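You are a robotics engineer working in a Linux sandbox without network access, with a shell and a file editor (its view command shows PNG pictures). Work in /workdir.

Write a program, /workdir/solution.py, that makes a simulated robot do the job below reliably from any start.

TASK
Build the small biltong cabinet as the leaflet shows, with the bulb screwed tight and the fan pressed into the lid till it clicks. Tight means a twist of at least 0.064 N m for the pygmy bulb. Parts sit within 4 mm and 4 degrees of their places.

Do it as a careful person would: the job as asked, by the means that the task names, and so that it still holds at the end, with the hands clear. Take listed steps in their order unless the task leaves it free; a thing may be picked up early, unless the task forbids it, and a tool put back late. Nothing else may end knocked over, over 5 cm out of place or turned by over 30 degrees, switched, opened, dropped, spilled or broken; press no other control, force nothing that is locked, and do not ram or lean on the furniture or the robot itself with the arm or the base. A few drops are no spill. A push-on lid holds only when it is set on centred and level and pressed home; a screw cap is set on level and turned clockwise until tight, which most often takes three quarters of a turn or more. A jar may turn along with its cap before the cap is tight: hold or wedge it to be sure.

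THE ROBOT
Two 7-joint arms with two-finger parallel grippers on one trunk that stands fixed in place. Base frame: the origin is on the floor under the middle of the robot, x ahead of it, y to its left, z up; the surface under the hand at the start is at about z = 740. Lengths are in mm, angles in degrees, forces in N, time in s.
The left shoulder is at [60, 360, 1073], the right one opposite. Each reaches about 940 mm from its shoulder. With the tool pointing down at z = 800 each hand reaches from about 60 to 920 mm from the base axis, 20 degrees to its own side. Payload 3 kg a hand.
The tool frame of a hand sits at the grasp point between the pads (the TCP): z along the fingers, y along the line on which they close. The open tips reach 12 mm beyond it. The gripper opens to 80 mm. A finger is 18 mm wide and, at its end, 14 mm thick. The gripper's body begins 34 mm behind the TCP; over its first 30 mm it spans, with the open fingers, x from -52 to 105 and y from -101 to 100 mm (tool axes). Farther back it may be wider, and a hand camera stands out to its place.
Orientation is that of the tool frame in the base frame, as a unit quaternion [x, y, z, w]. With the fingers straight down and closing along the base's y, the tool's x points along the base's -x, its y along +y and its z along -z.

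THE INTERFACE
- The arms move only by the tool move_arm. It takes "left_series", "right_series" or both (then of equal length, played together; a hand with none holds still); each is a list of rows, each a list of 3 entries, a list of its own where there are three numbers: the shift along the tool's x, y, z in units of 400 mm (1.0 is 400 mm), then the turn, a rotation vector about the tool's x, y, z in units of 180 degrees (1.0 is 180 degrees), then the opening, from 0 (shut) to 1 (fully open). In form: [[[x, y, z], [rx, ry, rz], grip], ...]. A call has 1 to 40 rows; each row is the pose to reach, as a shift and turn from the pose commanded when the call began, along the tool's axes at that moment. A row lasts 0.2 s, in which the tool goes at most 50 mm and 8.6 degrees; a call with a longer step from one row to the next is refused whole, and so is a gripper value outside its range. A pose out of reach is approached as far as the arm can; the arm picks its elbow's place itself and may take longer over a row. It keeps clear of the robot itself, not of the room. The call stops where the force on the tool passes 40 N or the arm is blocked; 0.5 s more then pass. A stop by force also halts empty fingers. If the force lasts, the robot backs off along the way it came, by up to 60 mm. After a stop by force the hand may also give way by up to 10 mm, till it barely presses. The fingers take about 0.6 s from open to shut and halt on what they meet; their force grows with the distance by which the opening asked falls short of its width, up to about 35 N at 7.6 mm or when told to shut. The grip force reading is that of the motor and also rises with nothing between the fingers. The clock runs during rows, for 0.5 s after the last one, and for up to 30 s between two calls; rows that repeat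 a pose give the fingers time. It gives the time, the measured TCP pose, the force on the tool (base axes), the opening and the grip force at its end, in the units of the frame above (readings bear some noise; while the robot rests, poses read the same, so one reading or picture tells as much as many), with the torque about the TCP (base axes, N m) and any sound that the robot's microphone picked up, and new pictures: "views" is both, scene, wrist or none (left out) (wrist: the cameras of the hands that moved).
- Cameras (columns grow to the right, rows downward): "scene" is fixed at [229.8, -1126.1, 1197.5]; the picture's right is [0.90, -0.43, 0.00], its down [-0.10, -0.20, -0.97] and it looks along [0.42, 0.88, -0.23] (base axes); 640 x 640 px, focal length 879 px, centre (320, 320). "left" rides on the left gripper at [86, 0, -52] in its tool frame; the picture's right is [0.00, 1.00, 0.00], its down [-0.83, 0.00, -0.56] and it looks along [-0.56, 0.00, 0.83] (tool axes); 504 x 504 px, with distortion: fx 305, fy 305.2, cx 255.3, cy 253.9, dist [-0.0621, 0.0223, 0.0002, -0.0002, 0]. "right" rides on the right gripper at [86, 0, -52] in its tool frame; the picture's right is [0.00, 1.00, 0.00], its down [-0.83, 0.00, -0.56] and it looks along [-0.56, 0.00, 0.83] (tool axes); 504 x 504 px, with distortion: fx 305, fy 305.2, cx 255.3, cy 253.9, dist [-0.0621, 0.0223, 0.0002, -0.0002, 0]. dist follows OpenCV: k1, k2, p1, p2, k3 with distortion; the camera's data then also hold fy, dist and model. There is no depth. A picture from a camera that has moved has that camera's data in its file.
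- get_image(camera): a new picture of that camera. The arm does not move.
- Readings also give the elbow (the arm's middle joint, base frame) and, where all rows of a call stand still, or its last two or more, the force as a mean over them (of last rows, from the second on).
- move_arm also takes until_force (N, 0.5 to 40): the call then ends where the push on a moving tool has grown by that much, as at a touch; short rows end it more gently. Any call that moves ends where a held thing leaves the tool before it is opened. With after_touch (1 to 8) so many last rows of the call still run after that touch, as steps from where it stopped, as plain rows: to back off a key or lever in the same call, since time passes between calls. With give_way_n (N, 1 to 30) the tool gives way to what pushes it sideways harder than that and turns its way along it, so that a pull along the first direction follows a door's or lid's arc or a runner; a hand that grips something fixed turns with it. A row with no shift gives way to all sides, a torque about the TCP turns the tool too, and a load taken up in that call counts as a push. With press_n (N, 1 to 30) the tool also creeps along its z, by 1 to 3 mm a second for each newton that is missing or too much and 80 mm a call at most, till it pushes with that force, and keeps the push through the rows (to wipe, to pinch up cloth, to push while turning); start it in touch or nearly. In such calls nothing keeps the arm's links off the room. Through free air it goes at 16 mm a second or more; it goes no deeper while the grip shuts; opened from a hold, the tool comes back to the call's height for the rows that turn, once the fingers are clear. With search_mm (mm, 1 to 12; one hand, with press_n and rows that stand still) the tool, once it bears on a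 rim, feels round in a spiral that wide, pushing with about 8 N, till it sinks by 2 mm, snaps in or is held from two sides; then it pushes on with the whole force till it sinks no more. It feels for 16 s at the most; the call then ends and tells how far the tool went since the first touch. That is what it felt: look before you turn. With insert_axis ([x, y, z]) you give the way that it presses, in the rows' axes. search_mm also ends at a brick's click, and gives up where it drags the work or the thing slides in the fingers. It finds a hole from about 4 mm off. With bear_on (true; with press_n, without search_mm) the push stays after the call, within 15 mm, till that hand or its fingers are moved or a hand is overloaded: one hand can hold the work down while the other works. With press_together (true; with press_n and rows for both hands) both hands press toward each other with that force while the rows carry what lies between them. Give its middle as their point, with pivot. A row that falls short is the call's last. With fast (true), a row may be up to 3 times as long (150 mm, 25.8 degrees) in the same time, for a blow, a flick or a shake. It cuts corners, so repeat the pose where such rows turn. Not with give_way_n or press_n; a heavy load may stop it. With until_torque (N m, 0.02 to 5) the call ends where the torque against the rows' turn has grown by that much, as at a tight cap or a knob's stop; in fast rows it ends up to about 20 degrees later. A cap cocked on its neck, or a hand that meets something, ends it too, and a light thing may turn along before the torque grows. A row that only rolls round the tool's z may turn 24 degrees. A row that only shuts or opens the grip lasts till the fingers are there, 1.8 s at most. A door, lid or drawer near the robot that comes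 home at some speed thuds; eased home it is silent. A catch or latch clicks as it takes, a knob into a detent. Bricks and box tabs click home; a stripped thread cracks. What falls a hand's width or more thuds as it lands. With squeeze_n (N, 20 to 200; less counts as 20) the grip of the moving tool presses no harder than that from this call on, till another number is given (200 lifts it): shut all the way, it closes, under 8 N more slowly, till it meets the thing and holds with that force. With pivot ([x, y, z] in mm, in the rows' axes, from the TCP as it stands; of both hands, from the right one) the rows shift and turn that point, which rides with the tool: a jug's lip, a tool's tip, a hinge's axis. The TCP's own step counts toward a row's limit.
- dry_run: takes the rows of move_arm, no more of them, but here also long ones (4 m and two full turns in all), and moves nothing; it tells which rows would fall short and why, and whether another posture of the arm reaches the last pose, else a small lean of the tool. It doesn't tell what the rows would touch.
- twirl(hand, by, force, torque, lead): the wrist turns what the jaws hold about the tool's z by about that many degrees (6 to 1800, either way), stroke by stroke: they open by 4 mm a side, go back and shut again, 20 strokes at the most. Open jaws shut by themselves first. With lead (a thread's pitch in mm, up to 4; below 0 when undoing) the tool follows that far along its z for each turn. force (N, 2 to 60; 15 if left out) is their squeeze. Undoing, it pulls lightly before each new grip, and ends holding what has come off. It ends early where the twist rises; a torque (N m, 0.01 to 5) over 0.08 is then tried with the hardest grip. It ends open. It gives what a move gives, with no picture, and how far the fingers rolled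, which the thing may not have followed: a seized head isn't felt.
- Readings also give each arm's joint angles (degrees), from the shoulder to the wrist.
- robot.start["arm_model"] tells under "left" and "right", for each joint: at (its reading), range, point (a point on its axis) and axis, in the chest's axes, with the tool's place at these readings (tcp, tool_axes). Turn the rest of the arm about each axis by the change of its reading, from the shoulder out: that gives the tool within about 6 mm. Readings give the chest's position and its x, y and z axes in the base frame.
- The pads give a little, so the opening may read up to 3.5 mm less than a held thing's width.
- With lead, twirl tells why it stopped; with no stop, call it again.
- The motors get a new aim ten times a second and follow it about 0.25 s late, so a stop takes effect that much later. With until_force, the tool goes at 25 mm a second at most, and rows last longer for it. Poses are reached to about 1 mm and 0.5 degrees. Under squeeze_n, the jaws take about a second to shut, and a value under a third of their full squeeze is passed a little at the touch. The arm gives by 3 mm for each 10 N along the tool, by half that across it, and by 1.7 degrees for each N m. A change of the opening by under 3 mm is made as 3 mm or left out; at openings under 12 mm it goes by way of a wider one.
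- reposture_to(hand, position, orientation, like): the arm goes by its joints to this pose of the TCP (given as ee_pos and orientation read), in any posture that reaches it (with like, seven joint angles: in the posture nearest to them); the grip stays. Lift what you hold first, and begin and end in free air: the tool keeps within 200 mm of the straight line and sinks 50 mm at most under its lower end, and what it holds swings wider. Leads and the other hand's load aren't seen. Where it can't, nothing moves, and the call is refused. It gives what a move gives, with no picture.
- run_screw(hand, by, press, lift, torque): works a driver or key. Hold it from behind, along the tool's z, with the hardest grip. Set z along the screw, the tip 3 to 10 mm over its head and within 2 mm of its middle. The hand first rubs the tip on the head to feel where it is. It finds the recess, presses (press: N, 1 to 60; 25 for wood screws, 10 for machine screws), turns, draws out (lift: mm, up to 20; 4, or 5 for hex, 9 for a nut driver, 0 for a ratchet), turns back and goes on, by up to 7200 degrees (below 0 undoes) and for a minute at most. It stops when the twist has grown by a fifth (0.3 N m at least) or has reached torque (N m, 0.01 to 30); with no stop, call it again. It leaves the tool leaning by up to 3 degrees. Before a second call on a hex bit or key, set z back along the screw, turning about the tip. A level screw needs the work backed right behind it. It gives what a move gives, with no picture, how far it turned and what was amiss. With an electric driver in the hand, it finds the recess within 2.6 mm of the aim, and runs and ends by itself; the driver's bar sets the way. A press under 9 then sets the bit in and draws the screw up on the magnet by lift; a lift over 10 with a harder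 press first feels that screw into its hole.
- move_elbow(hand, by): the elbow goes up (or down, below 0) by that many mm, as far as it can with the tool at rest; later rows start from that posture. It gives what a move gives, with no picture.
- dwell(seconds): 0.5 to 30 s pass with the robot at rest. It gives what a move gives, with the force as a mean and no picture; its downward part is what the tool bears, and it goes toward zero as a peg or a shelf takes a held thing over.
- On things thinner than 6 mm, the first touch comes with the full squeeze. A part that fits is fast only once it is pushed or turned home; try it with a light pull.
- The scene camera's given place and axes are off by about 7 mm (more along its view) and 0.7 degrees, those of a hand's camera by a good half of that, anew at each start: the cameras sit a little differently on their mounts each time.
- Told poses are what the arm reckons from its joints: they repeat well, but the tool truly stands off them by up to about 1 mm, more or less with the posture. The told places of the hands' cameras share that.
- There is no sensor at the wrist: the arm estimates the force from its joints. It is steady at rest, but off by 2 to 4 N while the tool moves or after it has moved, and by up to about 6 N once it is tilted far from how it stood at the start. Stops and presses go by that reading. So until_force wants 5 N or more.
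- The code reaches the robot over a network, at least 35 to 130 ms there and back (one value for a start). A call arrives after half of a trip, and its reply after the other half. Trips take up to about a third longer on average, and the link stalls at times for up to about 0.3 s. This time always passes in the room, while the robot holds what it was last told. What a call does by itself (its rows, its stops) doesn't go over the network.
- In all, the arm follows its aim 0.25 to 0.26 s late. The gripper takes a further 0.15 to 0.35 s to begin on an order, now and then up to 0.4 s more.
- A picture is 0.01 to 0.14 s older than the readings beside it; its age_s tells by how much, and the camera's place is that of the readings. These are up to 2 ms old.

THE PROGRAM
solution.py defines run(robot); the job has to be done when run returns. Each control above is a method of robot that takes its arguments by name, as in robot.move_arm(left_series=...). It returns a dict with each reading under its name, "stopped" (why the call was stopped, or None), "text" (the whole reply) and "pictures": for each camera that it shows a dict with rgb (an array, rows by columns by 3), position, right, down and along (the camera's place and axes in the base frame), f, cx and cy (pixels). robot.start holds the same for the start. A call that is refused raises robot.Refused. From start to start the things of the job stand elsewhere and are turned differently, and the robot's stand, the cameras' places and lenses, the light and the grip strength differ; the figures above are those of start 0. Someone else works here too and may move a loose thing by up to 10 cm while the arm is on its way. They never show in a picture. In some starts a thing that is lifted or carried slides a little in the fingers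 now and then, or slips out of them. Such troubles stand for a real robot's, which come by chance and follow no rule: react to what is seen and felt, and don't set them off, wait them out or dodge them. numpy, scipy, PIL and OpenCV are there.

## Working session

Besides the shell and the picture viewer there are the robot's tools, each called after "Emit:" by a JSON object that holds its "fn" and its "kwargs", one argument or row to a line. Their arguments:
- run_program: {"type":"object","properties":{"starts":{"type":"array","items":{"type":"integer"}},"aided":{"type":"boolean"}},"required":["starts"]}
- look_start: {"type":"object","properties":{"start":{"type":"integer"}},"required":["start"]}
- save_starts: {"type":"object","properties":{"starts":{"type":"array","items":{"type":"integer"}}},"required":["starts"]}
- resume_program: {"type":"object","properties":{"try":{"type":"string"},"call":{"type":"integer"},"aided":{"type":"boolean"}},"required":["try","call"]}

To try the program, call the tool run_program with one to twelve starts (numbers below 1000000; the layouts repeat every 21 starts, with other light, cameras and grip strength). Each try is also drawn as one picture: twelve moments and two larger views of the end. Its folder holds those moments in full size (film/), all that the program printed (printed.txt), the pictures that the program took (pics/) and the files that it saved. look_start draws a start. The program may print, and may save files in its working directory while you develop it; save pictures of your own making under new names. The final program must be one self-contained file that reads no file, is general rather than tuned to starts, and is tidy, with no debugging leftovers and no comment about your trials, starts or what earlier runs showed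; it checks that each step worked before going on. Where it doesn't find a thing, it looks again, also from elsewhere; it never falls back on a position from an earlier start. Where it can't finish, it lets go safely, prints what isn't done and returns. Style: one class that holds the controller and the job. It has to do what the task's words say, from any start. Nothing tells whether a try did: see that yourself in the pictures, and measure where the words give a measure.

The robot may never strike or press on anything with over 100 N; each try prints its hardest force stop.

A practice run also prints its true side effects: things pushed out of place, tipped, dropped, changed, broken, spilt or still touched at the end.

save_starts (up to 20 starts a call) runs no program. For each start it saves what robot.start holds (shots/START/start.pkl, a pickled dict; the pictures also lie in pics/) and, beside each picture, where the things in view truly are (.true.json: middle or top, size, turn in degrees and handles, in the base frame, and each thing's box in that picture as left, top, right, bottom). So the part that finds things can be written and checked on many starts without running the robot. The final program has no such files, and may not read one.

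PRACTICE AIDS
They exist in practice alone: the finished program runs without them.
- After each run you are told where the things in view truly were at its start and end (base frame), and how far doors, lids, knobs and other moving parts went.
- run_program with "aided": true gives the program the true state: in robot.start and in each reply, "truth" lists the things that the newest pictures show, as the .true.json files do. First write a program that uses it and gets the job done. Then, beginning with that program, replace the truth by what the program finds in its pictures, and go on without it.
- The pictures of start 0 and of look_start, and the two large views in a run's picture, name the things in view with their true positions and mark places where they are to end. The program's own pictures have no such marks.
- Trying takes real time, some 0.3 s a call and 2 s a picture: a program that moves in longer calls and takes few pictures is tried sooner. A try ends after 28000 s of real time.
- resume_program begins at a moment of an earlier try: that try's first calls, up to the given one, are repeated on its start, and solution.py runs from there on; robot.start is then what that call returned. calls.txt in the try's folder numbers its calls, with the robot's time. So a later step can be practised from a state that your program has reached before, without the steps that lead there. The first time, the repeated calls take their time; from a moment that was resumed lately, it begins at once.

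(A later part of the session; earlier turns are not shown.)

Emit:
{"fn": "run_program", "kwargs": {
  "starts": [148,149,150,151,152,153,154,155],
  "aided": true
}}

```text
start 148: the program ran to its end; ended at 420 s after 204 calls; force stops 0; side effects: none; picture: runs/054_start148/film.png
truly, at the start (base frame, mm): cabinet base middle [742.0, 207.0, 768.0], turned -97.0 degrees; grooved post middle [738.0, 417.0, 843.0], turned -90.0 degrees; grooved post middle [738.0, 353.0, 843.0], turned -90.0 degrees; grooved post middle [802.0, 417.0, 843.0], turned -90.0 degrees; grooved post middle [802.0, 353.0, 843.0], turned -90.0 degrees; clear wide panel middle [810.0, 555.0, 832.0], turned -90.0 degrees; notched end panel middle [690.0, 555.0, 832.0], turned -90.0 degrees; clear wide panel middle [870.0, 555.0, 832.0], turned -90.0 degrees; notched end panel middle [750.0, 555.0, 832.0], turned -90.0 degrees; hanging rod middle [660.0, -150.0, 764.0], turned -90.0 degrees; hanging rod middle [694.0, -150.0, 764.0], turned -90.0 degrees; hanging rod middle [730.0, -150.0, 764.0], turned -90.0 degrees; slotted drip shield middle [891.0, 120.0, 778.0], turned -118.0 degrees; cabinet lid middle [848.0, -145.0, 756.0], turned -94.0 degrees; pygmy bulb middle [670.0, 15.0, 771.0], turned -90.0 degrees; blue fan middle [746.0, 22.0, 756.0], turned -65.0 degrees
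truly, at the end (base frame, mm): cabinet base middle [598.0, 161.0, 768.0], turned -90.0 degrees; grooved post middle [738.0, 417.0, 843.0], turned -90.0 degrees; grooved post middle [738.0, 353.0, 843.0], turned -90.0 degrees; grooved post middle [802.0, 417.0, 843.0], turned -90.0 degrees; grooved post middle [802.0, 353.0, 843.0], turned -90.0 degrees; clear wide panel middle [810.0, 555.0, 832.0], turned -90.0 degrees; notched end panel middle [690.0, 555.0, 832.0], turned -90.0 degrees; clear wide panel middle [870.0, 555.0, 832.0], turned -90.0 degrees; notched end panel middle [750.0, 555.0, 832.0], turned -90.0 degrees; hanging rod middle [660.0, -150.0, 764.0], turned -90.0 degrees; hanging rod middle [694.0, -150.0, 764.0], turned -90.0 degrees; hanging rod middle [730.0, -150.0, 764.0], turned -90.0 degrees; slotted drip shield middle [891.0, 120.0, 778.0], turned -118.0 degrees; cabinet lid middle [848.0, -145.0, 756.0], turned -94.0 degrees; pygmy bulb middle [598.0, 161.0, 819.0], turned -108.0 degrees; blue fan middle [746.0, 22.0, 756.0], turned -65.0 degrees
Stopped, as the bulb can't be reached. Not done: bulb, shield, post, post, post, post, end panel, end panel, clear panel, clear panel, rod, rod, rod, lid, fan.

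start 149: the program ran to its end; ended at 623 s after 318 calls; force stops 0; side effects: none; picture: runs/054_start149/film.png
truly, at the start (base frame, mm): cabinet base middle [754.0, 204.0, 768.0], turned -95.0 degrees; grooved post middle [738.0, 417.0, 843.0], turned -90.0 degrees; grooved post middle [738.0, 353.0, 843.0], turned -90.0 degrees; grooved post middle [802.0, 417.0, 843.0], turned -90.0 degrees; grooved post middle [802.0, 353.0, 843.0], turned -90.0 degrees; clear wide panel middle [810.0, 555.0, 832.0], turned -90.0 degrees; notched end panel middle [690.0, 555.0, 832.0], turned -90.0 degrees; clear wide panel middle [870.0, 555.0, 832.0], turned -90.0 degrees; notched end panel middle [750.0, 555.0, 832.0], turned -90.0 degrees; hanging rod middle [660.0, -150.0, 764.0], turned -90.0 degrees; hanging rod middle [694.0, -150.0, 764.0], turned -90.0 degrees; hanging rod middle [730.0, -150.0, 764.0], turned -90.0 degrees; slotted drip shield middle [854.0, 9.0, 778.0], turned -85.0 degrees; cabinet lid middle [857.0, -169.0, 756.0], turned -88.0 degrees; pygmy bulb middle [670.0, 15.0, 771.0], turned -90.0 degrees; blue fan middle [772.0, 42.0, 756.0], turned -82.0 degrees
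truly, at the end (base frame, mm): cabinet base middle [599.0, 160.0, 768.0], turned -91.0 degrees; grooved post middle [738.0, 417.0, 843.0], turned -90.0 degrees; grooved post middle [738.0, 353.0, 843.0], turned -90.0 degrees; grooved post middle [802.0, 417.0, 843.0], turned -90.0 degrees; grooved post middle [802.0, 353.0, 843.0], turned -90.0 degrees; clear wide panel middle [810.0, 555.0, 832.0], turned -90.0 degrees; notched end panel middle [690.0, 555.0, 832.0], turned -90.0 degrees; clear wide panel middle [870.0, 555.0, 832.0], turned -90.0 degrees; notched end panel middle [750.0, 555.0, 832.0], turned -90.0 degrees; hanging rod middle [660.0, -150.0, 764.0], turned -90.0 degrees; hanging rod middle [694.0, -150.0, 764.0], turned -90.0 degrees; hanging rod middle [730.0, -150.0, 764.0], turned -90.0 degrees; slotted drip shield middle [599.0, 160.0, 813.0], turned -84.0 degrees; cabinet lid middle [857.0, -169.0, 756.0], turned -88.0 degrees; pygmy bulb middle [599.0, 160.0, 811.0], turned -15.0 degrees; blue fan middle [561.0, -150.0, 756.0], turned 138.0 degrees
Stopped, as END OF TEST. Not done: post, post, post, post, end panel, end panel, clear panel, clear panel, rod, rod, rod, lid, fan.

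start 150: the program ran to its end; ended at 560 s after 237 calls; force stops 0; side effects: none; picture: runs/054_start150/film.png
truly, at the start (base frame, mm): cabinet base middle [787.0, 185.0, 768.0], turned -101.0 degrees; grooved post middle [738.0, 417.0, 843.0], turned -90.0 degrees; grooved post middle [738.0, 353.0, 843.0], turned -90.0 degrees; grooved post middle [802.0, 417.0, 843.0], turned -90.0 degrees; grooved post middle [802.0, 353.0, 843.0], turned -90.0 degrees; clear wide panel middle [810.0, 555.0, 832.0], turned -90.0 degrees; notched end panel middle [690.0, 555.0, 832.0], turned -90.0 degrees; clear wide panel middle [870.0, 555.0, 832.0], turned -90.0 degrees; notched end panel middle [750.0, 555.0, 832.0], turned -90.0 degrees; hanging rod middle [660.0, -150.0, 764.0], turned -90.0 degrees; hanging rod middle [694.0, -150.0, 764.0], turned -90.0 degrees; hanging rod middle [730.0, -150.0, 764.0], turned -90.0 degrees; slotted drip shield middle [837.0, 5.0, 778.0], turned -95.0 degrees; cabinet lid middle [854.0, -158.0, 756.0], turned -88.0 degrees; pygmy bulb middle [670.0, 15.0, 771.0], turned -90.0 degrees; blue fan middle [741.0, 17.0, 756.0], turned -95.0 degrees
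truly, at the end (base frame, mm): cabinet base middle [598.0, 160.0, 768.0], turned -89.0 degrees; grooved post middle [738.0, 417.0, 843.0], turned -90.0 degrees; grooved post middle [738.0, 353.0, 843.0], turned -90.0 degrees; grooved post middle [802.0, 417.0, 843.0], turned -90.0 degrees; grooved post middle [802.0, 353.0, 843.0], turned -90.0 degrees; clear wide panel middle [810.0, 555.0, 832.0], turned -90.0 degrees; notched end panel middle [690.0, 555.0, 832.0], turned -90.0 degrees; clear wide panel middle [870.0, 555.0, 832.0], turned -90.0 degrees; notched end panel middle [750.0, 555.0, 832.0], turned -90.0 degrees; hanging rod middle [660.0, -150.0, 764.0], turned -90.0 degrees; hanging rod middle [694.0, -150.0, 764.0], turned -90.0 degrees; hanging rod middle [730.0, -150.0, 764.0], turned -90.0 degrees; slotted drip shield middle [598.0, 160.0, 813.0], turned -84.0 degrees; cabinet lid middle [854.0, -158.0, 756.0], turned -88.0 degrees; pygmy bulb middle [598.0, 160.0, 811.0], turned 175.0 degrees; blue fan middle [559.0, -150.0, 756.0], turned -75.0 degrees
Stopped, as END OF TEST. Not done: post, post, post, post, end panel, end panel, clear panel, clear panel, rod, rod, rod, lid, fan.

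start 151: the program ran to its end; ended at 643 s after 296 calls; force stops 0; side effects: none; picture: runs/054_start151/film.png
truly, at the start (base frame, mm): cabinet base middle [764.0, 183.0, 768.0], turned -87.0 degrees; grooved post middle [738.0, 417.0, 843.0], turned -90.0 degrees; grooved post middle [738.0, 353.0, 843.0], turned -90.0 degrees; grooved post middle [802.0, 417.0, 843.0], turned -90.0 degrees; grooved post middle [802.0, 353.0, 843.0], turned -90.0 degrees; clear wide panel middle [810.0, 555.0, 832.0], turned -90.0 degrees; notched end panel middle [690.0, 555.0, 832.0], turned -90.0 degrees; clear wide panel middle [870.0, 555.0, 832.0], turned -90.0 degrees; notched end panel middle [750.0, 555.0, 832.0], turned -90.0 degrees; hanging rod middle [660.0, -150.0, 764.0], turned -90.0 degrees; hanging rod middle [694.0, -150.0, 764.0], turned -90.0 degrees; hanging rod middle [730.0, -150.0, 764.0], turned -90.0 degrees; slotted drip shield middle [885.0, 15.0, 778.0], turned -86.0 degrees; cabinet lid middle [856.0, -172.0, 756.0], turned -87.0 degrees; pygmy bulb middle [670.0, 15.0, 771.0], turned -90.0 degrees; blue fan middle [737.0, 28.0, 756.0], turned -88.0 degrees
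truly, at the end (base frame, mm): cabinet base middle [598.0, 157.0, 768.0], turned -92.0 degrees; grooved post middle [738.0, 417.0, 843.0], turned -90.0 degrees; grooved post middle [738.0, 353.0, 843.0], turned -90.0 degrees; grooved post middle [802.0, 417.0, 843.0], turned -90.0 degrees; grooved post middle [802.0, 353.0, 843.0], turned -90.0 degrees; clear wide panel middle [810.0, 555.0, 832.0], turned -90.0 degrees; notched end panel middle [690.0, 555.0, 832.0], turned -90.0 degrees; clear wide panel middle [870.0, 555.0, 832.0], turned -90.0 degrees; notched end panel middle [750.0, 555.0, 832.0], turned -90.0 degrees; hanging rod middle [660.0, -150.0, 764.0], turned -90.0 degrees; hanging rod middle [694.0, -150.0, 764.0], turned -90.0 degrees; hanging rod middle [730.0, -150.0, 764.0], turned -90.0 degrees; slotted drip shield middle [597.0, 157.0, 813.0], turned -28.0 degrees; cabinet lid middle [856.0, -172.0, 756.0], turned -87.0 degrees; blue fan middle [559.0, -150.0, 756.0], turned -98.0 degrees; clear lamp glass middle [650.0, 810.0, 785.0], turned -90.0 degrees
Stopped, as END OF TEST. Not done: post, post, post, post, end panel, end panel, clear panel, clear panel, rod, rod, rod, lid, fan.

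start 152: the program ran to its end; ended at 680 s after 282 calls; force stops 0; side effects: none; picture: runs/054_start152/film.png
truly, at the start (base frame, mm): cabinet base middle [821.0, 187.0, 768.0], turned -102.0 degrees; grooved post middle [738.0, 417.0, 843.0], turned -90.0 degrees; grooved post middle [738.0, 353.0, 843.0], turned -90.0 degrees; grooved post middle [802.0, 417.0, 843.0], turned -90.0 degrees; grooved post middle [802.0, 353.0, 843.0], turned -90.0 degrees; clear wide panel middle [810.0, 555.0, 832.0], turned -90.0 degrees; notched end panel middle [690.0, 555.0, 832.0], turned -90.0 degrees; clear wide panel middle [870.0, 555.0, 832.0], turned -90.0 degrees; notched end panel middle [750.0, 555.0, 832.0], turned -90.0 degrees; hanging rod middle [660.0, -150.0, 764.0], turned -90.0 degrees; hanging rod middle [694.0, -150.0, 764.0], turned -90.0 degrees; hanging rod middle [730.0, -150.0, 764.0], turned -90.0 degrees; slotted drip shield middle [844.0, 19.0, 778.0], turned -84.0 degrees; cabinet lid middle [863.0, -152.0, 756.0], turned -77.0 degrees; pygmy bulb middle [670.0, 15.0, 771.0], turned -90.0 degrees; blue fan middle [747.0, 11.0, 756.0], turned -83.0 degrees
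truly, at the end (base frame, mm): cabinet base middle [598.0, 159.0, 768.0], turned -91.0 degrees; grooved post middle [738.0, 417.0, 843.0], turned -90.0 degrees; grooved post middle [738.0, 353.0, 843.0], turned -90.0 degrees; grooved post middle [802.0, 417.0, 843.0], turned -90.0 degrees; grooved post middle [802.0, 353.0, 843.0], turned -90.0 degrees; clear wide panel middle [810.0, 555.0, 832.0], turned -90.0 degrees; notched end panel middle [690.0, 555.0, 832.0], turned -90.0 degrees; clear wide panel middle [870.0, 555.0, 832.0], turned -90.0 degrees; notched end panel middle [750.0, 555.0, 832.0], turned -90.0 degrees; hanging rod middle [660.0, -150.0, 764.0], turned -90.0 degrees; hanging rod middle [694.0, -150.0, 764.0], turned -90.0 degrees; hanging rod middle [730.0, -150.0, 764.0], turned -90.0 degrees; slotted drip shield middle [599.0, 159.0, 813.0], turned -74.0 degrees; cabinet lid middle [863.0, -152.0, 756.0], turned -77.0 degrees; pygmy bulb middle [598.0, 159.0, 811.0], turned 128.0 degrees; blue fan middle [559.0, -150.0, 756.0], turned -73.0 degrees
Stopped, as END OF TEST. Not done: post, post, post, post, end panel, end panel, clear panel, clear panel, rod, rod, rod, lid, fan.

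start 153: the program ran to its end; ended at 227 s after 113 calls; force stops 0; side effects: none; picture: runs/054_start153/film.png
truly, at the start (base frame, mm): cabinet base middle [794.0, 180.0, 768.0], turned -97.0 degrees; grooved post middle [738.0, 417.0, 843.0], turned -90.0 degrees; grooved post middle [738.0, 353.0, 843.0], turned -90.0 degrees; grooved post middle [802.0, 417.0, 843.0], turned -90.0 degrees; grooved post middle [802.0, 353.0, 843.0], turned -90.0 degrees; clear wide panel middle [810.0, 555.0, 832.0], turned -90.0 degrees; notched end panel middle [690.0, 555.0, 832.0], turned -90.0 degrees; clear wide panel middle [870.0, 555.0, 832.0], turned -90.0 degrees; notched end panel middle [750.0, 555.0, 832.0], turned -90.0 degrees; hanging rod middle [660.0, -150.0, 764.0], turned -90.0 degrees; hanging rod middle [694.0, -150.0, 764.0], turned -90.0 degrees; hanging rod middle [730.0, -150.0, 764.0], turned -90.0 degrees; slotted drip shield middle [873.0, -29.0, 778.0], turned -75.0 degrees; cabinet lid middle [856.0, -198.0, 756.0], turned -92.0 degrees; pygmy bulb middle [670.0, 15.0, 771.0], turned -90.0 degrees; blue fan middle [789.0, -23.0, 756.0], turned -102.0 degrees
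truly, at the end (base frame, mm): cabinet base middle [598.0, 159.0, 768.0], turned -90.0 degrees; grooved post middle [738.0, 417.0, 843.0], turned -90.0 degrees; grooved post middle [738.0, 353.0, 843.0], turned -90.0 degrees; grooved post middle [802.0, 417.0, 843.0], turned -90.0 degrees; grooved post middle [802.0, 353.0, 843.0], turned -90.0 degrees; clear wide panel middle [810.0, 555.0, 832.0], turned -90.0 degrees; notched end panel middle [690.0, 555.0, 832.0], turned -90.0 degrees; clear wide panel middle [870.0, 555.0, 832.0], turned -90.0 degrees; notched end panel middle [750.0, 555.0, 832.0], turned -90.0 degrees; hanging rod middle [660.0, -150.0, 764.0], turned -90.0 degrees; hanging rod middle [694.0, -150.0, 764.0], turned -90.0 degrees; hanging rod middle [730.0, -150.0, 764.0], turned -90.0 degrees; slotted drip shield middle [873.0, -29.0, 778.0], turned -75.0 degrees; cabinet lid middle [856.0, -198.0, 756.0], turned -92.0 degrees; pygmy bulb middle [812.0, 304.0, 754.0], turned 87.0 degrees; blue fan middle [789.0, -23.0, 756.0], turned -102.0 degrees
Stopped, as the bulb can't be reached. Not done: bulb, shield, post, post, post, post, end panel, end panel, clear panel, clear panel, rod, rod, rod, lid, fan.

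start 154: the program ran to its end; ended at 557 s after 236 calls; force stops 0; side effects: none; picture: runs/054_start154/film.png
truly, at the start (base frame, mm): cabinet base middle [812.0, 190.0, 768.0], turned -77.0 degrees; grooved post middle [738.0, 417.0, 843.0], turned -90.0 degrees; grooved post middle [738.0, 353.0, 843.0], turned -90.0 degrees; grooved post middle [802.0, 417.0, 843.0], turned -90.0 degrees; grooved post middle [802.0, 353.0, 843.0], turned -90.0 degrees; clear wide panel middle [810.0, 555.0, 832.0], turned -90.0 degrees; notched end panel middle [690.0, 555.0, 832.0], turned -90.0 degrees; clear wide panel middle [870.0, 555.0, 832.0], turned -90.0 degrees; notched end panel middle [750.0, 555.0, 832.0], turned -90.0 degrees; hanging rod middle [660.0, -150.0, 764.0], turned -90.0 degrees; hanging rod middle [694.0, -150.0, 764.0], turned -90.0 degrees; hanging rod middle [730.0, -150.0, 764.0], turned -90.0 degrees; slotted drip shield middle [860.0, -17.0, 778.0], turned -98.0 degrees; cabinet lid middle [876.0, -179.0, 756.0], turned -90.0 degrees; pygmy bulb middle [670.0, 15.0, 771.0], turned -90.0 degrees; blue fan middle [645.0, 109.0, 756.0], turned -68.0 degrees
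truly, at the end (base frame, mm): cabinet base middle [599.0, 160.0, 768.0], turned -92.0 degrees; grooved post middle [738.0, 417.0, 843.0], turned -90.0 degrees; grooved post middle [738.0, 353.0, 843.0], turned -90.0 degrees; grooved post middle [802.0, 417.0, 843.0], turned -90.0 degrees; grooved post middle [802.0, 353.0, 843.0], turned -90.0 degrees; clear wide panel middle [810.0, 555.0, 832.0], turned -90.0 degrees; notched end panel middle [690.0, 555.0, 832.0], turned -90.0 degrees; clear wide panel middle [870.0, 555.0, 832.0], turned -90.0 degrees; notched end panel middle [750.0, 555.0, 832.0], turned -90.0 degrees; hanging rod middle [660.0, -150.0, 764.0], turned -90.0 degrees; hanging rod middle [694.0, -150.0, 764.0], turned -90.0 degrees; hanging rod middle [730.0, -150.0, 764.0], turned -90.0 degrees; slotted drip shield middle [599.0, 160.0, 813.0], turned -81.0 degrees; cabinet lid middle [876.0, -179.0, 756.0], turned -90.0 degrees; pygmy bulb middle [599.0, 160.0, 811.0], turned -107.0 degrees; blue fan middle [558.0, -151.0, 756.0], turned -88.0 degrees
Stopped, as END OF TEST. Not done: post, post, post, post, end panel, end panel, clear panel, clear panel, rod, rod, rod, lid, fan.

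start 155: the program ran to its end; ended at 567 s after 240 calls; force stops 0; side effects: none; picture: runs/054_start155/film.png
truly, at the start (base frame, mm): cabinet base middle [768.0, 183.0, 768.0], turned -80.0 degrees; grooved post middle [738.0, 417.0, 843.0], turned -90.0 degrees; grooved post middle [738.0, 353.0, 843.0], turned -90.0 degrees; grooved post middle [802.0, 417.0, 843.0], turned -90.0 degrees; grooved post middle [802.0, 353.0, 843.0], turned -90.0 degrees; clear wide panel middle [810.0, 555.0, 832.0], turned -90.0 degrees; notched end panel middle [690.0, 555.0, 832.0], turned -90.0 degrees; clear wide panel middle [870.0, 555.0, 832.0], turned -90.0 degrees; notched end panel middle [750.0, 555.0, 832.0], turned -90.0 degrees; hanging rod middle [660.0, -150.0, 764.0], turned -90.0 degrees; hanging rod middle [694.0, -150.0, 764.0], turned -90.0 degrees; hanging rod middle [730.0, -150.0, 764.0], turned -90.0 degrees; slotted drip shield middle [868.0, 5.0, 778.0], turned -112.0 degrees; cabinet lid middle [860.0, -155.0, 756.0], turned -90.0 degrees; pygmy bulb middle [670.0, 15.0, 771.0], turned -90.0 degrees; blue fan middle [772.0, 9.0, 756.0], turned -83.0 degrees
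truly, at the end (base frame, mm): cabinet base middle [598.0, 160.0, 768.0], turned -91.0 degrees; grooved post middle [738.0, 417.0, 843.0], turned -90.0 degrees; grooved post middle [738.0, 353.0, 843.0], turned -90.0 degrees; grooved post middle [802.0, 417.0, 843.0], turned -90.0 degrees; grooved post middle [802.0, 353.0, 843.0], turned -90.0 degrees; clear wide panel middle [810.0, 555.0, 832.0], turned -90.0 degrees; notched end panel middle [690.0, 555.0, 832.0], turned -90.0 degrees; clear wide panel middle [870.0, 555.0, 832.0], turned -90.0 degrees; notched end panel middle [750.0, 555.0, 832.0], turned -90.0 degrees; hanging rod middle [660.0, -150.0, 764.0], turned -90.0 degrees; hanging rod middle [694.0, -150.0, 764.0], turned -90.0 degrees; hanging rod middle [730.0, -150.0, 764.0], turned -90.0 degrees; slotted drip shield middle [598.0, 159.0, 813.0], turned -124.0 degrees; cabinet lid middle [860.0, -155.0, 756.0], turned -90.0 degrees; pygmy bulb middle [598.0, 160.0, 811.0], turned -140.0 degrees; blue fan middle [560.0, -151.0, 756.0], turned -83.0 degrees
Stopped, as END OF TEST. Not done: post, post, post, post, end panel, end panel, clear panel, clear panel, rod, rod, rod, lid, fan.
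```

```bash
cd /workdir; cat runs/054_start148/log.txt | tail -60; echo ------; cat runs/054_start153/log.txt | tail -40
```

```text
   v33 search_fallen bulb 19s 0.48([989,,43,778]|3) 0.48([1028,-247,,756]|52) 0.48([989,,42,777]|5) 0.47([990,,42,777]|4) truth set()
   [126] REPOSTURE [-65.3, -34.4, 32.6, 145.4, 19.6, 65.4, -45.8] -> [-47.8, -27.8, 17.9, 148.5, 9.4, 58.6, -37.0]
   v38 search_fallen bulb 25s 0.51([990,,41,776]|12) 0.48([991,,42,775]|13) 0.47([989,,39,779]|16) 0.45([988,,40,779]|11) truth set()
   v41 confirm bulb q0.23 at [977.7  42.4 776.8] d [ 14.6 -24.9   7.1] [ 7.8 -0.  -3.5] err [ 378.  -145.7  -46. ] tilt 0
   v41 confirm bulb q0.25 at [955.7  74.1 755.9] d [14.3  5.2 -5.6] [-9.3 -0.   4.6] err [ 373.2 -109.2  -58.7] tilt 0
   v41 confirm bulb q0.23 at [940.6  56.9 766.6] d [ 5.7 -1.  -1.2] [3.9 0.  3.3] err [ 367.2 -116.4  -54.3] tilt 0
   v41 confirm bulb q0.44 at [961.2  43.  770. ] d [  0.2 -27.2   3.5] [ 1.2  0.  -5.4] err [ 390.6 -120.6  -49.5] tilt 0
   v41 confirm bulb q0.39 at [962.7  24.7 773.7] d [-14.2 -20.8   5.1] [ 5.7  0.  -0.2] err [ 388.5 -122.7  -48. ] tilt 0
   v41 confirm bulb q0.21 at [954.6 -13.1 764.8] d [-15.6  22.5  -1.4] [ 0.7  0.  10.9] err [ 365.6 -148.1  -54.5] tilt 0
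   v41 confirm bulb q0.26 at [949.3  11.  787.8] d [11.   1.7 21.3] [ 1.2  0.  -2.4] err [ 352.4 -122.5  -31.8] tilt 0
   v41 confirm bulb q0.21 at [985.9  29.7 768.7] d [-14.1  -6.1   3.6] [-1.6  0.   3.9] err [ 372.6 -108.5  -49.5] tilt 0
   v41 confirm bulb q0.30 at [990.1  30.7 772.2] d [-0.7  2.6  7.1] [-1.6 -0.  11.3] err [ 366.  -121.5  -46. ] tilt 0
   v41 confirm bulb q0.25 at [1003.9   36.6  765.2] d [ 1.  15.1 -0.4] [-0.7  0.  -5.3] err [ 378.5 -121.8  -53.5] tilt 0
   v41 confirm bulb q0.28 at [1003.7   48.8  766.2] d [ 8.3 14.  -1.3] [  3.2  -0.  -11.2] err [ 379.7 -121.   -54.3] tilt 0
   v41 confirm bulb q0.16 at [962.7  71.4 759.2] d [-21.5   1.2  -5.6] [ -2.4   0.  -14.9] err [ 345.3 -109.   -58.7] tilt 0
   v41 confirm ([961,,40,766]|2) q 0.27 0.39 0.22 0.22 0.41 0.42 0.27 0.31 0.24 0.29 0.25 0.33 0.15 0.46 0.25 0.26 False ([985,,39,772]|121) err [ 387.  -121.7  -47.5] tilt 0
   v44 search_fallen bulb 8s 0.33([692,-29,763]|59) 0.28([510,,77,761]|100) 0.27([,869,-116,,779]|35) 0.26([881,115,771]|52) truth set()
   v47 confirm bulb q0.11 at [673.5  -6.8 747.7] d [-17.7  -4.7 -12.4] [-5.6  0.   1.6] err [  76.3 -195.1  -68.6] tilt 0
   v47 confirm bulb q0.22 at [709.3  -1.2 787.3] d [ 24.3 -11.1  21.3] [  6.8  -0.  -10. ] err [ 120.7 -187.9  -34.9] tilt 0
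   v47 confirm bulb q0.13 at [672.5 -48.2 758.2] d [-19.6 -19.2  -4.7] [ 0.1  0.  13.6] err [ 100.9 -217.   -60.9] tilt 0
   v47 confirm bulb q0.12 at [670.3 -53.7 755. ] d [-25.6  -5.7  -6. ] [-3.7 -0.  -2.9] err [  99.7 -216.1  -62.2] tilt 0
   v47 confirm bulb q0.10 at [666.4 -60.  764.5] d [-22.5  11.4   1.8] [ -0.3   0.  -18.7] err [  95.4 -215.6  -54.4] tilt 0
   v47 confirm bulb q0.05 at [703.8 -44.2 744.1] d [-15.6 -20.5 -19.2] [1.2 0.  4.2] err [ 117.8 -180.5  -75.4] tilt 0
   v47 confirm bulb q0.12 at [674.6 -61.  740.2] d [ 18.7   4.2 -21.5] [-2.4  0.   2.8] err [  75.3 -194.6  -77.7] tilt 0
   v47 confirm bulb q0.17 at [681.2 -59.4 747.8] d [ 17.9  -6.  -17.8] [  6.   -0.  -13.8] err [  75.6 -194.2  -74. ] tilt 0
   v47 confirm bulb q0.13 at [725.7 -70.3 759.5] d [25.6 23.1 -5.7] [ 5.   0.  14.7] err [ 101.3 -224.1  -61.9] tilt 0
   v47 confirm bulb q0.12 at [744.1 -56.1 756. ] d [25.6 24.6 -6.2] [-1.3 -0.  -2.2] err [ 118.7 -216.   -62.4] tilt 0
   v47 confirm bulb q0.14 at [713.3 -21.9 771.6] d [ 2.3 -5.2  8.5] [ 0.7  0.  -3.8] err [  90.6 -195.   -47.7] tilt 0
   v47 confirm bulb q0.09 at [708.3 -34.2 759.7] d [  9.8 -22.6  -1.3] [ -3.8   0.  -14.1] err [  91.2 -214.9  -57.5] tilt 0
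   v47 confirm ([692,-29,763]|59) q 0.1 0.14 0.22 0.1 0.09 0.1 0.05 0.09 0.13 0.12 0.17 0.16 0.11 0.2 0.07 0.06 False ([719,-27,785]|95) err [ 121.2 -187.7  -34.2] tilt 0
   v50 confirm bulb q0.09 at [489.5  97.2 777.7] d [-16.4  -7.   18.1] [-3.8 -0.   9.3] err [-104.1  -90.9  -39.5] tilt 0
   v50 confirm bulb q0.07 at [482.3  88.3 760.8] d [-11.3  -2.6   3. ] [-7.6 -0.  15.5] err [-96.2 -91.7 -54.7] tilt 0
   v50 confirm bulb q0.21 at [459.   84.5 771.5] d [-11.9  21.7   7.5] [ 5.7  0.  15.5] err [-112.5  -83.3  -50.2] tilt 0
   v50 confirm bulb q0.32 at [495.2  60.7 746.9] d [-14.5 -12.4 -15.4] [ 2.1 -0.   3.9] err [-75.4 -98.4 -73.1] tilt 0
   v50 confirm bulb q0.14 at [483.4  42.  777.3] d [-20.   13.6  18.1] [-4.6  0.  -6.2] err [ -89.5 -108.   -39.5] tilt 0
   v50 confirm bulb q0.11 at [508.1  45.7 762.7] d [-5.9  2.  -0.4] [ 3.6  0.  16.7] err [-83.6 -88.5 -58. ] tilt 0
   v50 confirm bulb q0.19 at [492.   72.2 776.9] d [ 24.1 -21.8  12.6] [ 6.   0.  12.3] err [-111.8  -62.   -45. ] tilt 0
   v50 confirm bulb q0.18 at [505.6  72.6 745. ] d [ 10.8 -25.5 -16.4] [ 0.  -0.   9.5] err [-109.9  -67.2  -74. ] tilt 0
   v50 confirm bulb q0.23 at [513.6  79.5 742.3] d [ -5.5 -25.6 -16.7] [-4.9  0.  -3.6] err [-107.2  -66.3  -74.4] tilt 0
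   v50 confirm bulb q0.32 at [514.1  99.7 777.7] d [-25.2 -23.3  12.3] [ 8.4  0.  -5.4] err [-111.   -58.7  -45.3] tilt 0
   v50 confirm bulb q0.20 at [507.6  88.6 776.2] d [ -8.8 -24.   13.6] [2.5 0.  5.2] err [-112.9  -88.3  -44. ] tilt 0
   v50 confirm bulb q0.06 at [523.1  73.2 764.6] d [ 11.6 -24.5   2.9] [ 0.7 -0.  -3. ] err [ -89.9 -110.9  -54.7] tilt 0
   v50 confirm ([510,,77,761]|100) q 0.17 0.11 0.1 0.19 0.3 0.14 0.11 0.28 0.23 0.15 0.29 0.17 0.27 0.42 0.11 0.16 False ([487,105,775]|102) err [-111.4  -55.8  -44.3] tilt 0
   [190] REPOSTURE [-42.1, -15.9, 72.0, 122.0, 16.9, 64.0, 59.3] -> [-47.2, -27.9, 17.2, 149.0, 9.5, 58.0, -37.1]
   v53 confirm bulb q0.33 at [ 847.4 -112.9  760.5] d [-20.3 -24.1 -16.3] [-5.3 -0.   2.9] err [ 250.8 -301.2  -55.9] tilt 0
   v53 confirm bulb q0.29 at [ 845.5 -110.4  772. ] d [-19.  -10.7  -8.9] [ 3.2 -0.  -3.1] err [ 260.  -295.9  -48.5] tilt 0
   v53 confirm bulb q0.39 at [ 830.7 -123.3  763.3] d [-25.9   2.2 -15.3] [-1.5 -0.  -0.9] err [ 256.2 -298.4  -54.9] tilt 0
   v53 confirm bulb q0.28 at [ 822.8 -144.8  776.4] d [-25.5  19.5  -8.5] [11.6  0.   6.7] err [ 251.5 -302.6  -48.1] tilt 0
   v53 confirm bulb q0.26 at [ 832.4 -156.9  762.5] d [-14.7  24.9 -19.2] [4.9 0.  4.8] err [ 256.9 -302.3  -58.8] tilt 0
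   v53 confirm bulb q0.25 at [ 839.6 -159.8  759.5] d [  0.4  25.3 -20.4] [ 1.1 -0.  -6.8] err [ 258.1 -298.8  -60.1] tilt 0
   v53 confirm bulb q0.28 at [ 842.  -168.4  771.5] d [ 23.5  25.7 -13.5] [11.8 -0.  -7.4] err [ 247.5 -302.8  -53.1] tilt 0
   v53 confirm bulb q0.39 at [ 864.2 -170.8  766.6] d [ 25.3  18.1 -12.8] [  0.1  -0.  -13.1] err [ 258.2 -305.5  -52.5] tilt 0
   v53 confirm bulb q0.19 at [ 884.8 -150.1  774. ] d [25.3  3.4 -5.9] [1.1 0.  7.8] err [ 261.4 -300.7  -45.5] tilt 0
   v53 confirm bulb q0.33 at [ 879.1 -142.8  765.2] d [ 25.8 -17.3 -11. ] [-6.7  0.  -2. ] err [ 253.8 -302.9  -50.6] tilt 0
   v53 confirm bulb q0.33 at [ 876.3 -125.   759.7] d [ 12.8 -25.5 -16.4] [-6.8 -0.   3. ] err [ 255.4 -300.9  -56. ] tilt 0
   v53 confirm bulb q0.30 at [ 866.5 -111.6  755.9] d [ -2.4 -24.6 -19.5] [-8.4  0.   4.5] err [ 256.7 -297.2  -59.1] tilt 0
   v53 confirm ([,869,-116,,779]|35) q 0.17 0.3 0.27 0.4 0.39 0.35 0.3 0.4 0.31 0.37 0.39 0.4 0.36 0.39 0.4 0.39 False ([,850,-144,,771]|80) err [ 251.9 -304.8  -47.9] tilt 0
   no grasp bulb [962.9  31.4 785.8]
   [202] t=412 slid ([985,,39,772]|121) -> ([985,,39,772]|121) False
Stopped, as the bulb can't be reached. Not done: bulb, shield, post, post, post, post, end panel, end panel, clear panel, clear panel, rod, rod, rod, lid, fan.
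------
   [26] t=73 jaws 0 -> 27.4 [794.5 179.8 797.9]
   lower_to base ([598,160,757]|0) tool [598. 160. 797.   0.  -0. -10.]
   v8 see_load base q 0.57 0.57 0.57 d [-0.1  0.2 -1.6] [-0.1  0.4  7.8] err [0.4 0.3 0.4] tilt 0 dyaw -0.2
   sink to -10.0 F7: 0.2 True [0.1 0.5] [1.7, 0.6, -3.6]
   [33] t=87 jaws 60 -> 59.7 [598.1 159.3 798.8]
== [35] t=90 real=291 calibrate left J [13 16  8] [  4 -32  -9]
   v9 see_cabinet base q0.87 at [597.9 159.  739.8] d [-0.1 -1.  -0.2] [-0.   0.  -0.2] err [-0.1  0.   0.3] tilt 0 dyaw -0.2
   mount left [-1.05, -4.05, 4.71] [-0.09, 0.22, 0.01] cab [597.8 159.4 739.7] -0.08
== [53] t=112 real=308 place_base () J [ 6 18 15] [  4 -32  -9]
== [53] t=112 real=308 calibrate right J [ 6 18 15] [  4 -32  -9]
   v17 see_cabinet base q0.80 at [597.1 160.7 739.9] d [-0.7  1.3  0.2] [0.  0.  0.4] err [-0.9  1.7  0.4] tilt 0 dyaw 0.3
   mount right [4.56, -2.79, 0.49] [-0.02, -0.57, 0.14] cab [597.8 159.4 739.8] -0.11
== [72] t=140 real=327 place_base () J [-22 -27  -7] [40 47  5]
== [72] t=140 real=327 install bulb J [-22 -27  -7] [40 47  5]
   grasp bulb right [669.2  14.7 786.   -0.    0.   70. ] cost 4 over -80 dry 0
   FUSE bulb 115
   v25 see_loose bulb q0.65 at [669.7  14.6 744. ] d [ 0.5 -0.1  0. ] [-0. -0.  0.] err [-0.3 -0.4  0.5] tilt 0
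   [79] t=156 jaws 0 -> 26.2 [669.8  14.9 786.2]
   [82] t=160 STOP (rig) the held thing left the tool [632.4, 88.5, 850.3] 36.3 
   FELL bulb from [669.7  14.6 744. ] bottom 809.0 [([812.0, 304.0, 754.0], 90)] scene
   FELL bulb from [669.7  14.6 744. ] bottom 809.0 [([812.0, 304.0, 754.0], 90)] right
   [86] t=164 jaws 48 -> 48.3 [632.2  88.8 850.5]
Setback: the bulb slipped out of the fingers.
   v28 search_fallen bulb 28s 0.60([817,312,746]|59) 0.57([820,304,741]|18) 0.56([826,310,741]|26) 0.53([827,304,741]|14) truth {(812.0, 304.0, 754.0, 90)}
   v31 confirm bulb q0.24 at [832.2 331.8 751.8] d [ 7.3 -6.8  7.4] [ -4.4   0.  -15.7] err [12.8  1.4 -0.1] tilt 90
   v31 confirm bulb q0.29 at [802.6 336.  744.9] d [2.6 1.  1.5] [-6.4 -0.   7.4] err [ 7.2 10.3 -6. ] tilt 90
   v31 confirm bulb q0.50 at [786.9 312.4 756.4] d [-7.3  0.3  6.8] [ 6.5  0.  16.6] err [ 1.5  2.1 -0.7] tilt 90
   v31 confirm bulb q0.54 at [784.6 305.1 751.6] d [-8.2  5.4  5.8] [-1.5  0.  -2.3] err [ 0.   0.  -1.7] tilt 90
   v31 confirm bulb q0.34 at [782.9 293.1 755.8] d [-6.6 13.   9.9] [ -1.3   0.  -15.4] err [-2.5 -4.   2.4] tilt 90
   v31 confirm bulb q0.29 at [804.3 295.7 730.8] d [ -5.3  -5.2 -18.6] [  6.3  -0.  -17.8] err [ 12.6  10.1 -26.1] tilt 90
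   v31 confirm bulb q0.40 at [823.7 271.8 747.5] d [-7.1 13.1 -1.7] [ 5.7 -0.  -1.7] err [12.6 -4.9 -9.2] tilt 90
   v31 confirm bulb q0.29 at [836.  292.3 754.2] d [0.9 0.1 4.5] [ 6.8  0.  14.9] err [ 4.7  7.6 -3. ] tilt 90
   v31 confirm bulb q0.34 at [854.8 296.5 750.9] d [ 3.  14.   6.1] [-3.6 -0.  17.2] err [16.1 -1.4 -1.4] tilt 90
   v31 confirm bulb q0.34 at [842.  303.6 751. ] d [ 8.4 -2.9  6.3] [-3.7 -0.  -0.6] err [ 2.5 -0.2 -1.2] tilt 90
   v31 confirm bulb q0.43 at [853.2 311.1 747.2] d [12.8  4.4  6.8] [-12.9   0.  -12.8] err [15.6 -0.7 -0.7] tilt 90
   v31 confirm bulb q0.30 at [843.6 338.5 739.3] d [ 8.9  8.5 -4.6] [-5.4 -0.  -1.4] err [ 17.4  11.1 -12.1] tilt 90
   v31 confirm ([817,312,746]|59) q 0.58 0.27 0.41 0.55 0.55 0.6 0.33 0.24 0.33 0.39 0.26 0.5 0.27 0.6 0.29 0.28 True ([813,303,754]|97) err [ 0.6 -1.4  0.2] tilt 90
   no grasp bulb [785.4 300.7 759.8]
   [111] t=217 slid ([813,303,756]|97) -> ([813,303,756]|97) False
Stopped, as the bulb can't be reached. Not done: bulb, shield, post, post, post, post, end panel, end panel, clear panel, clear panel, rod, rod, rod, lid, fan.
```

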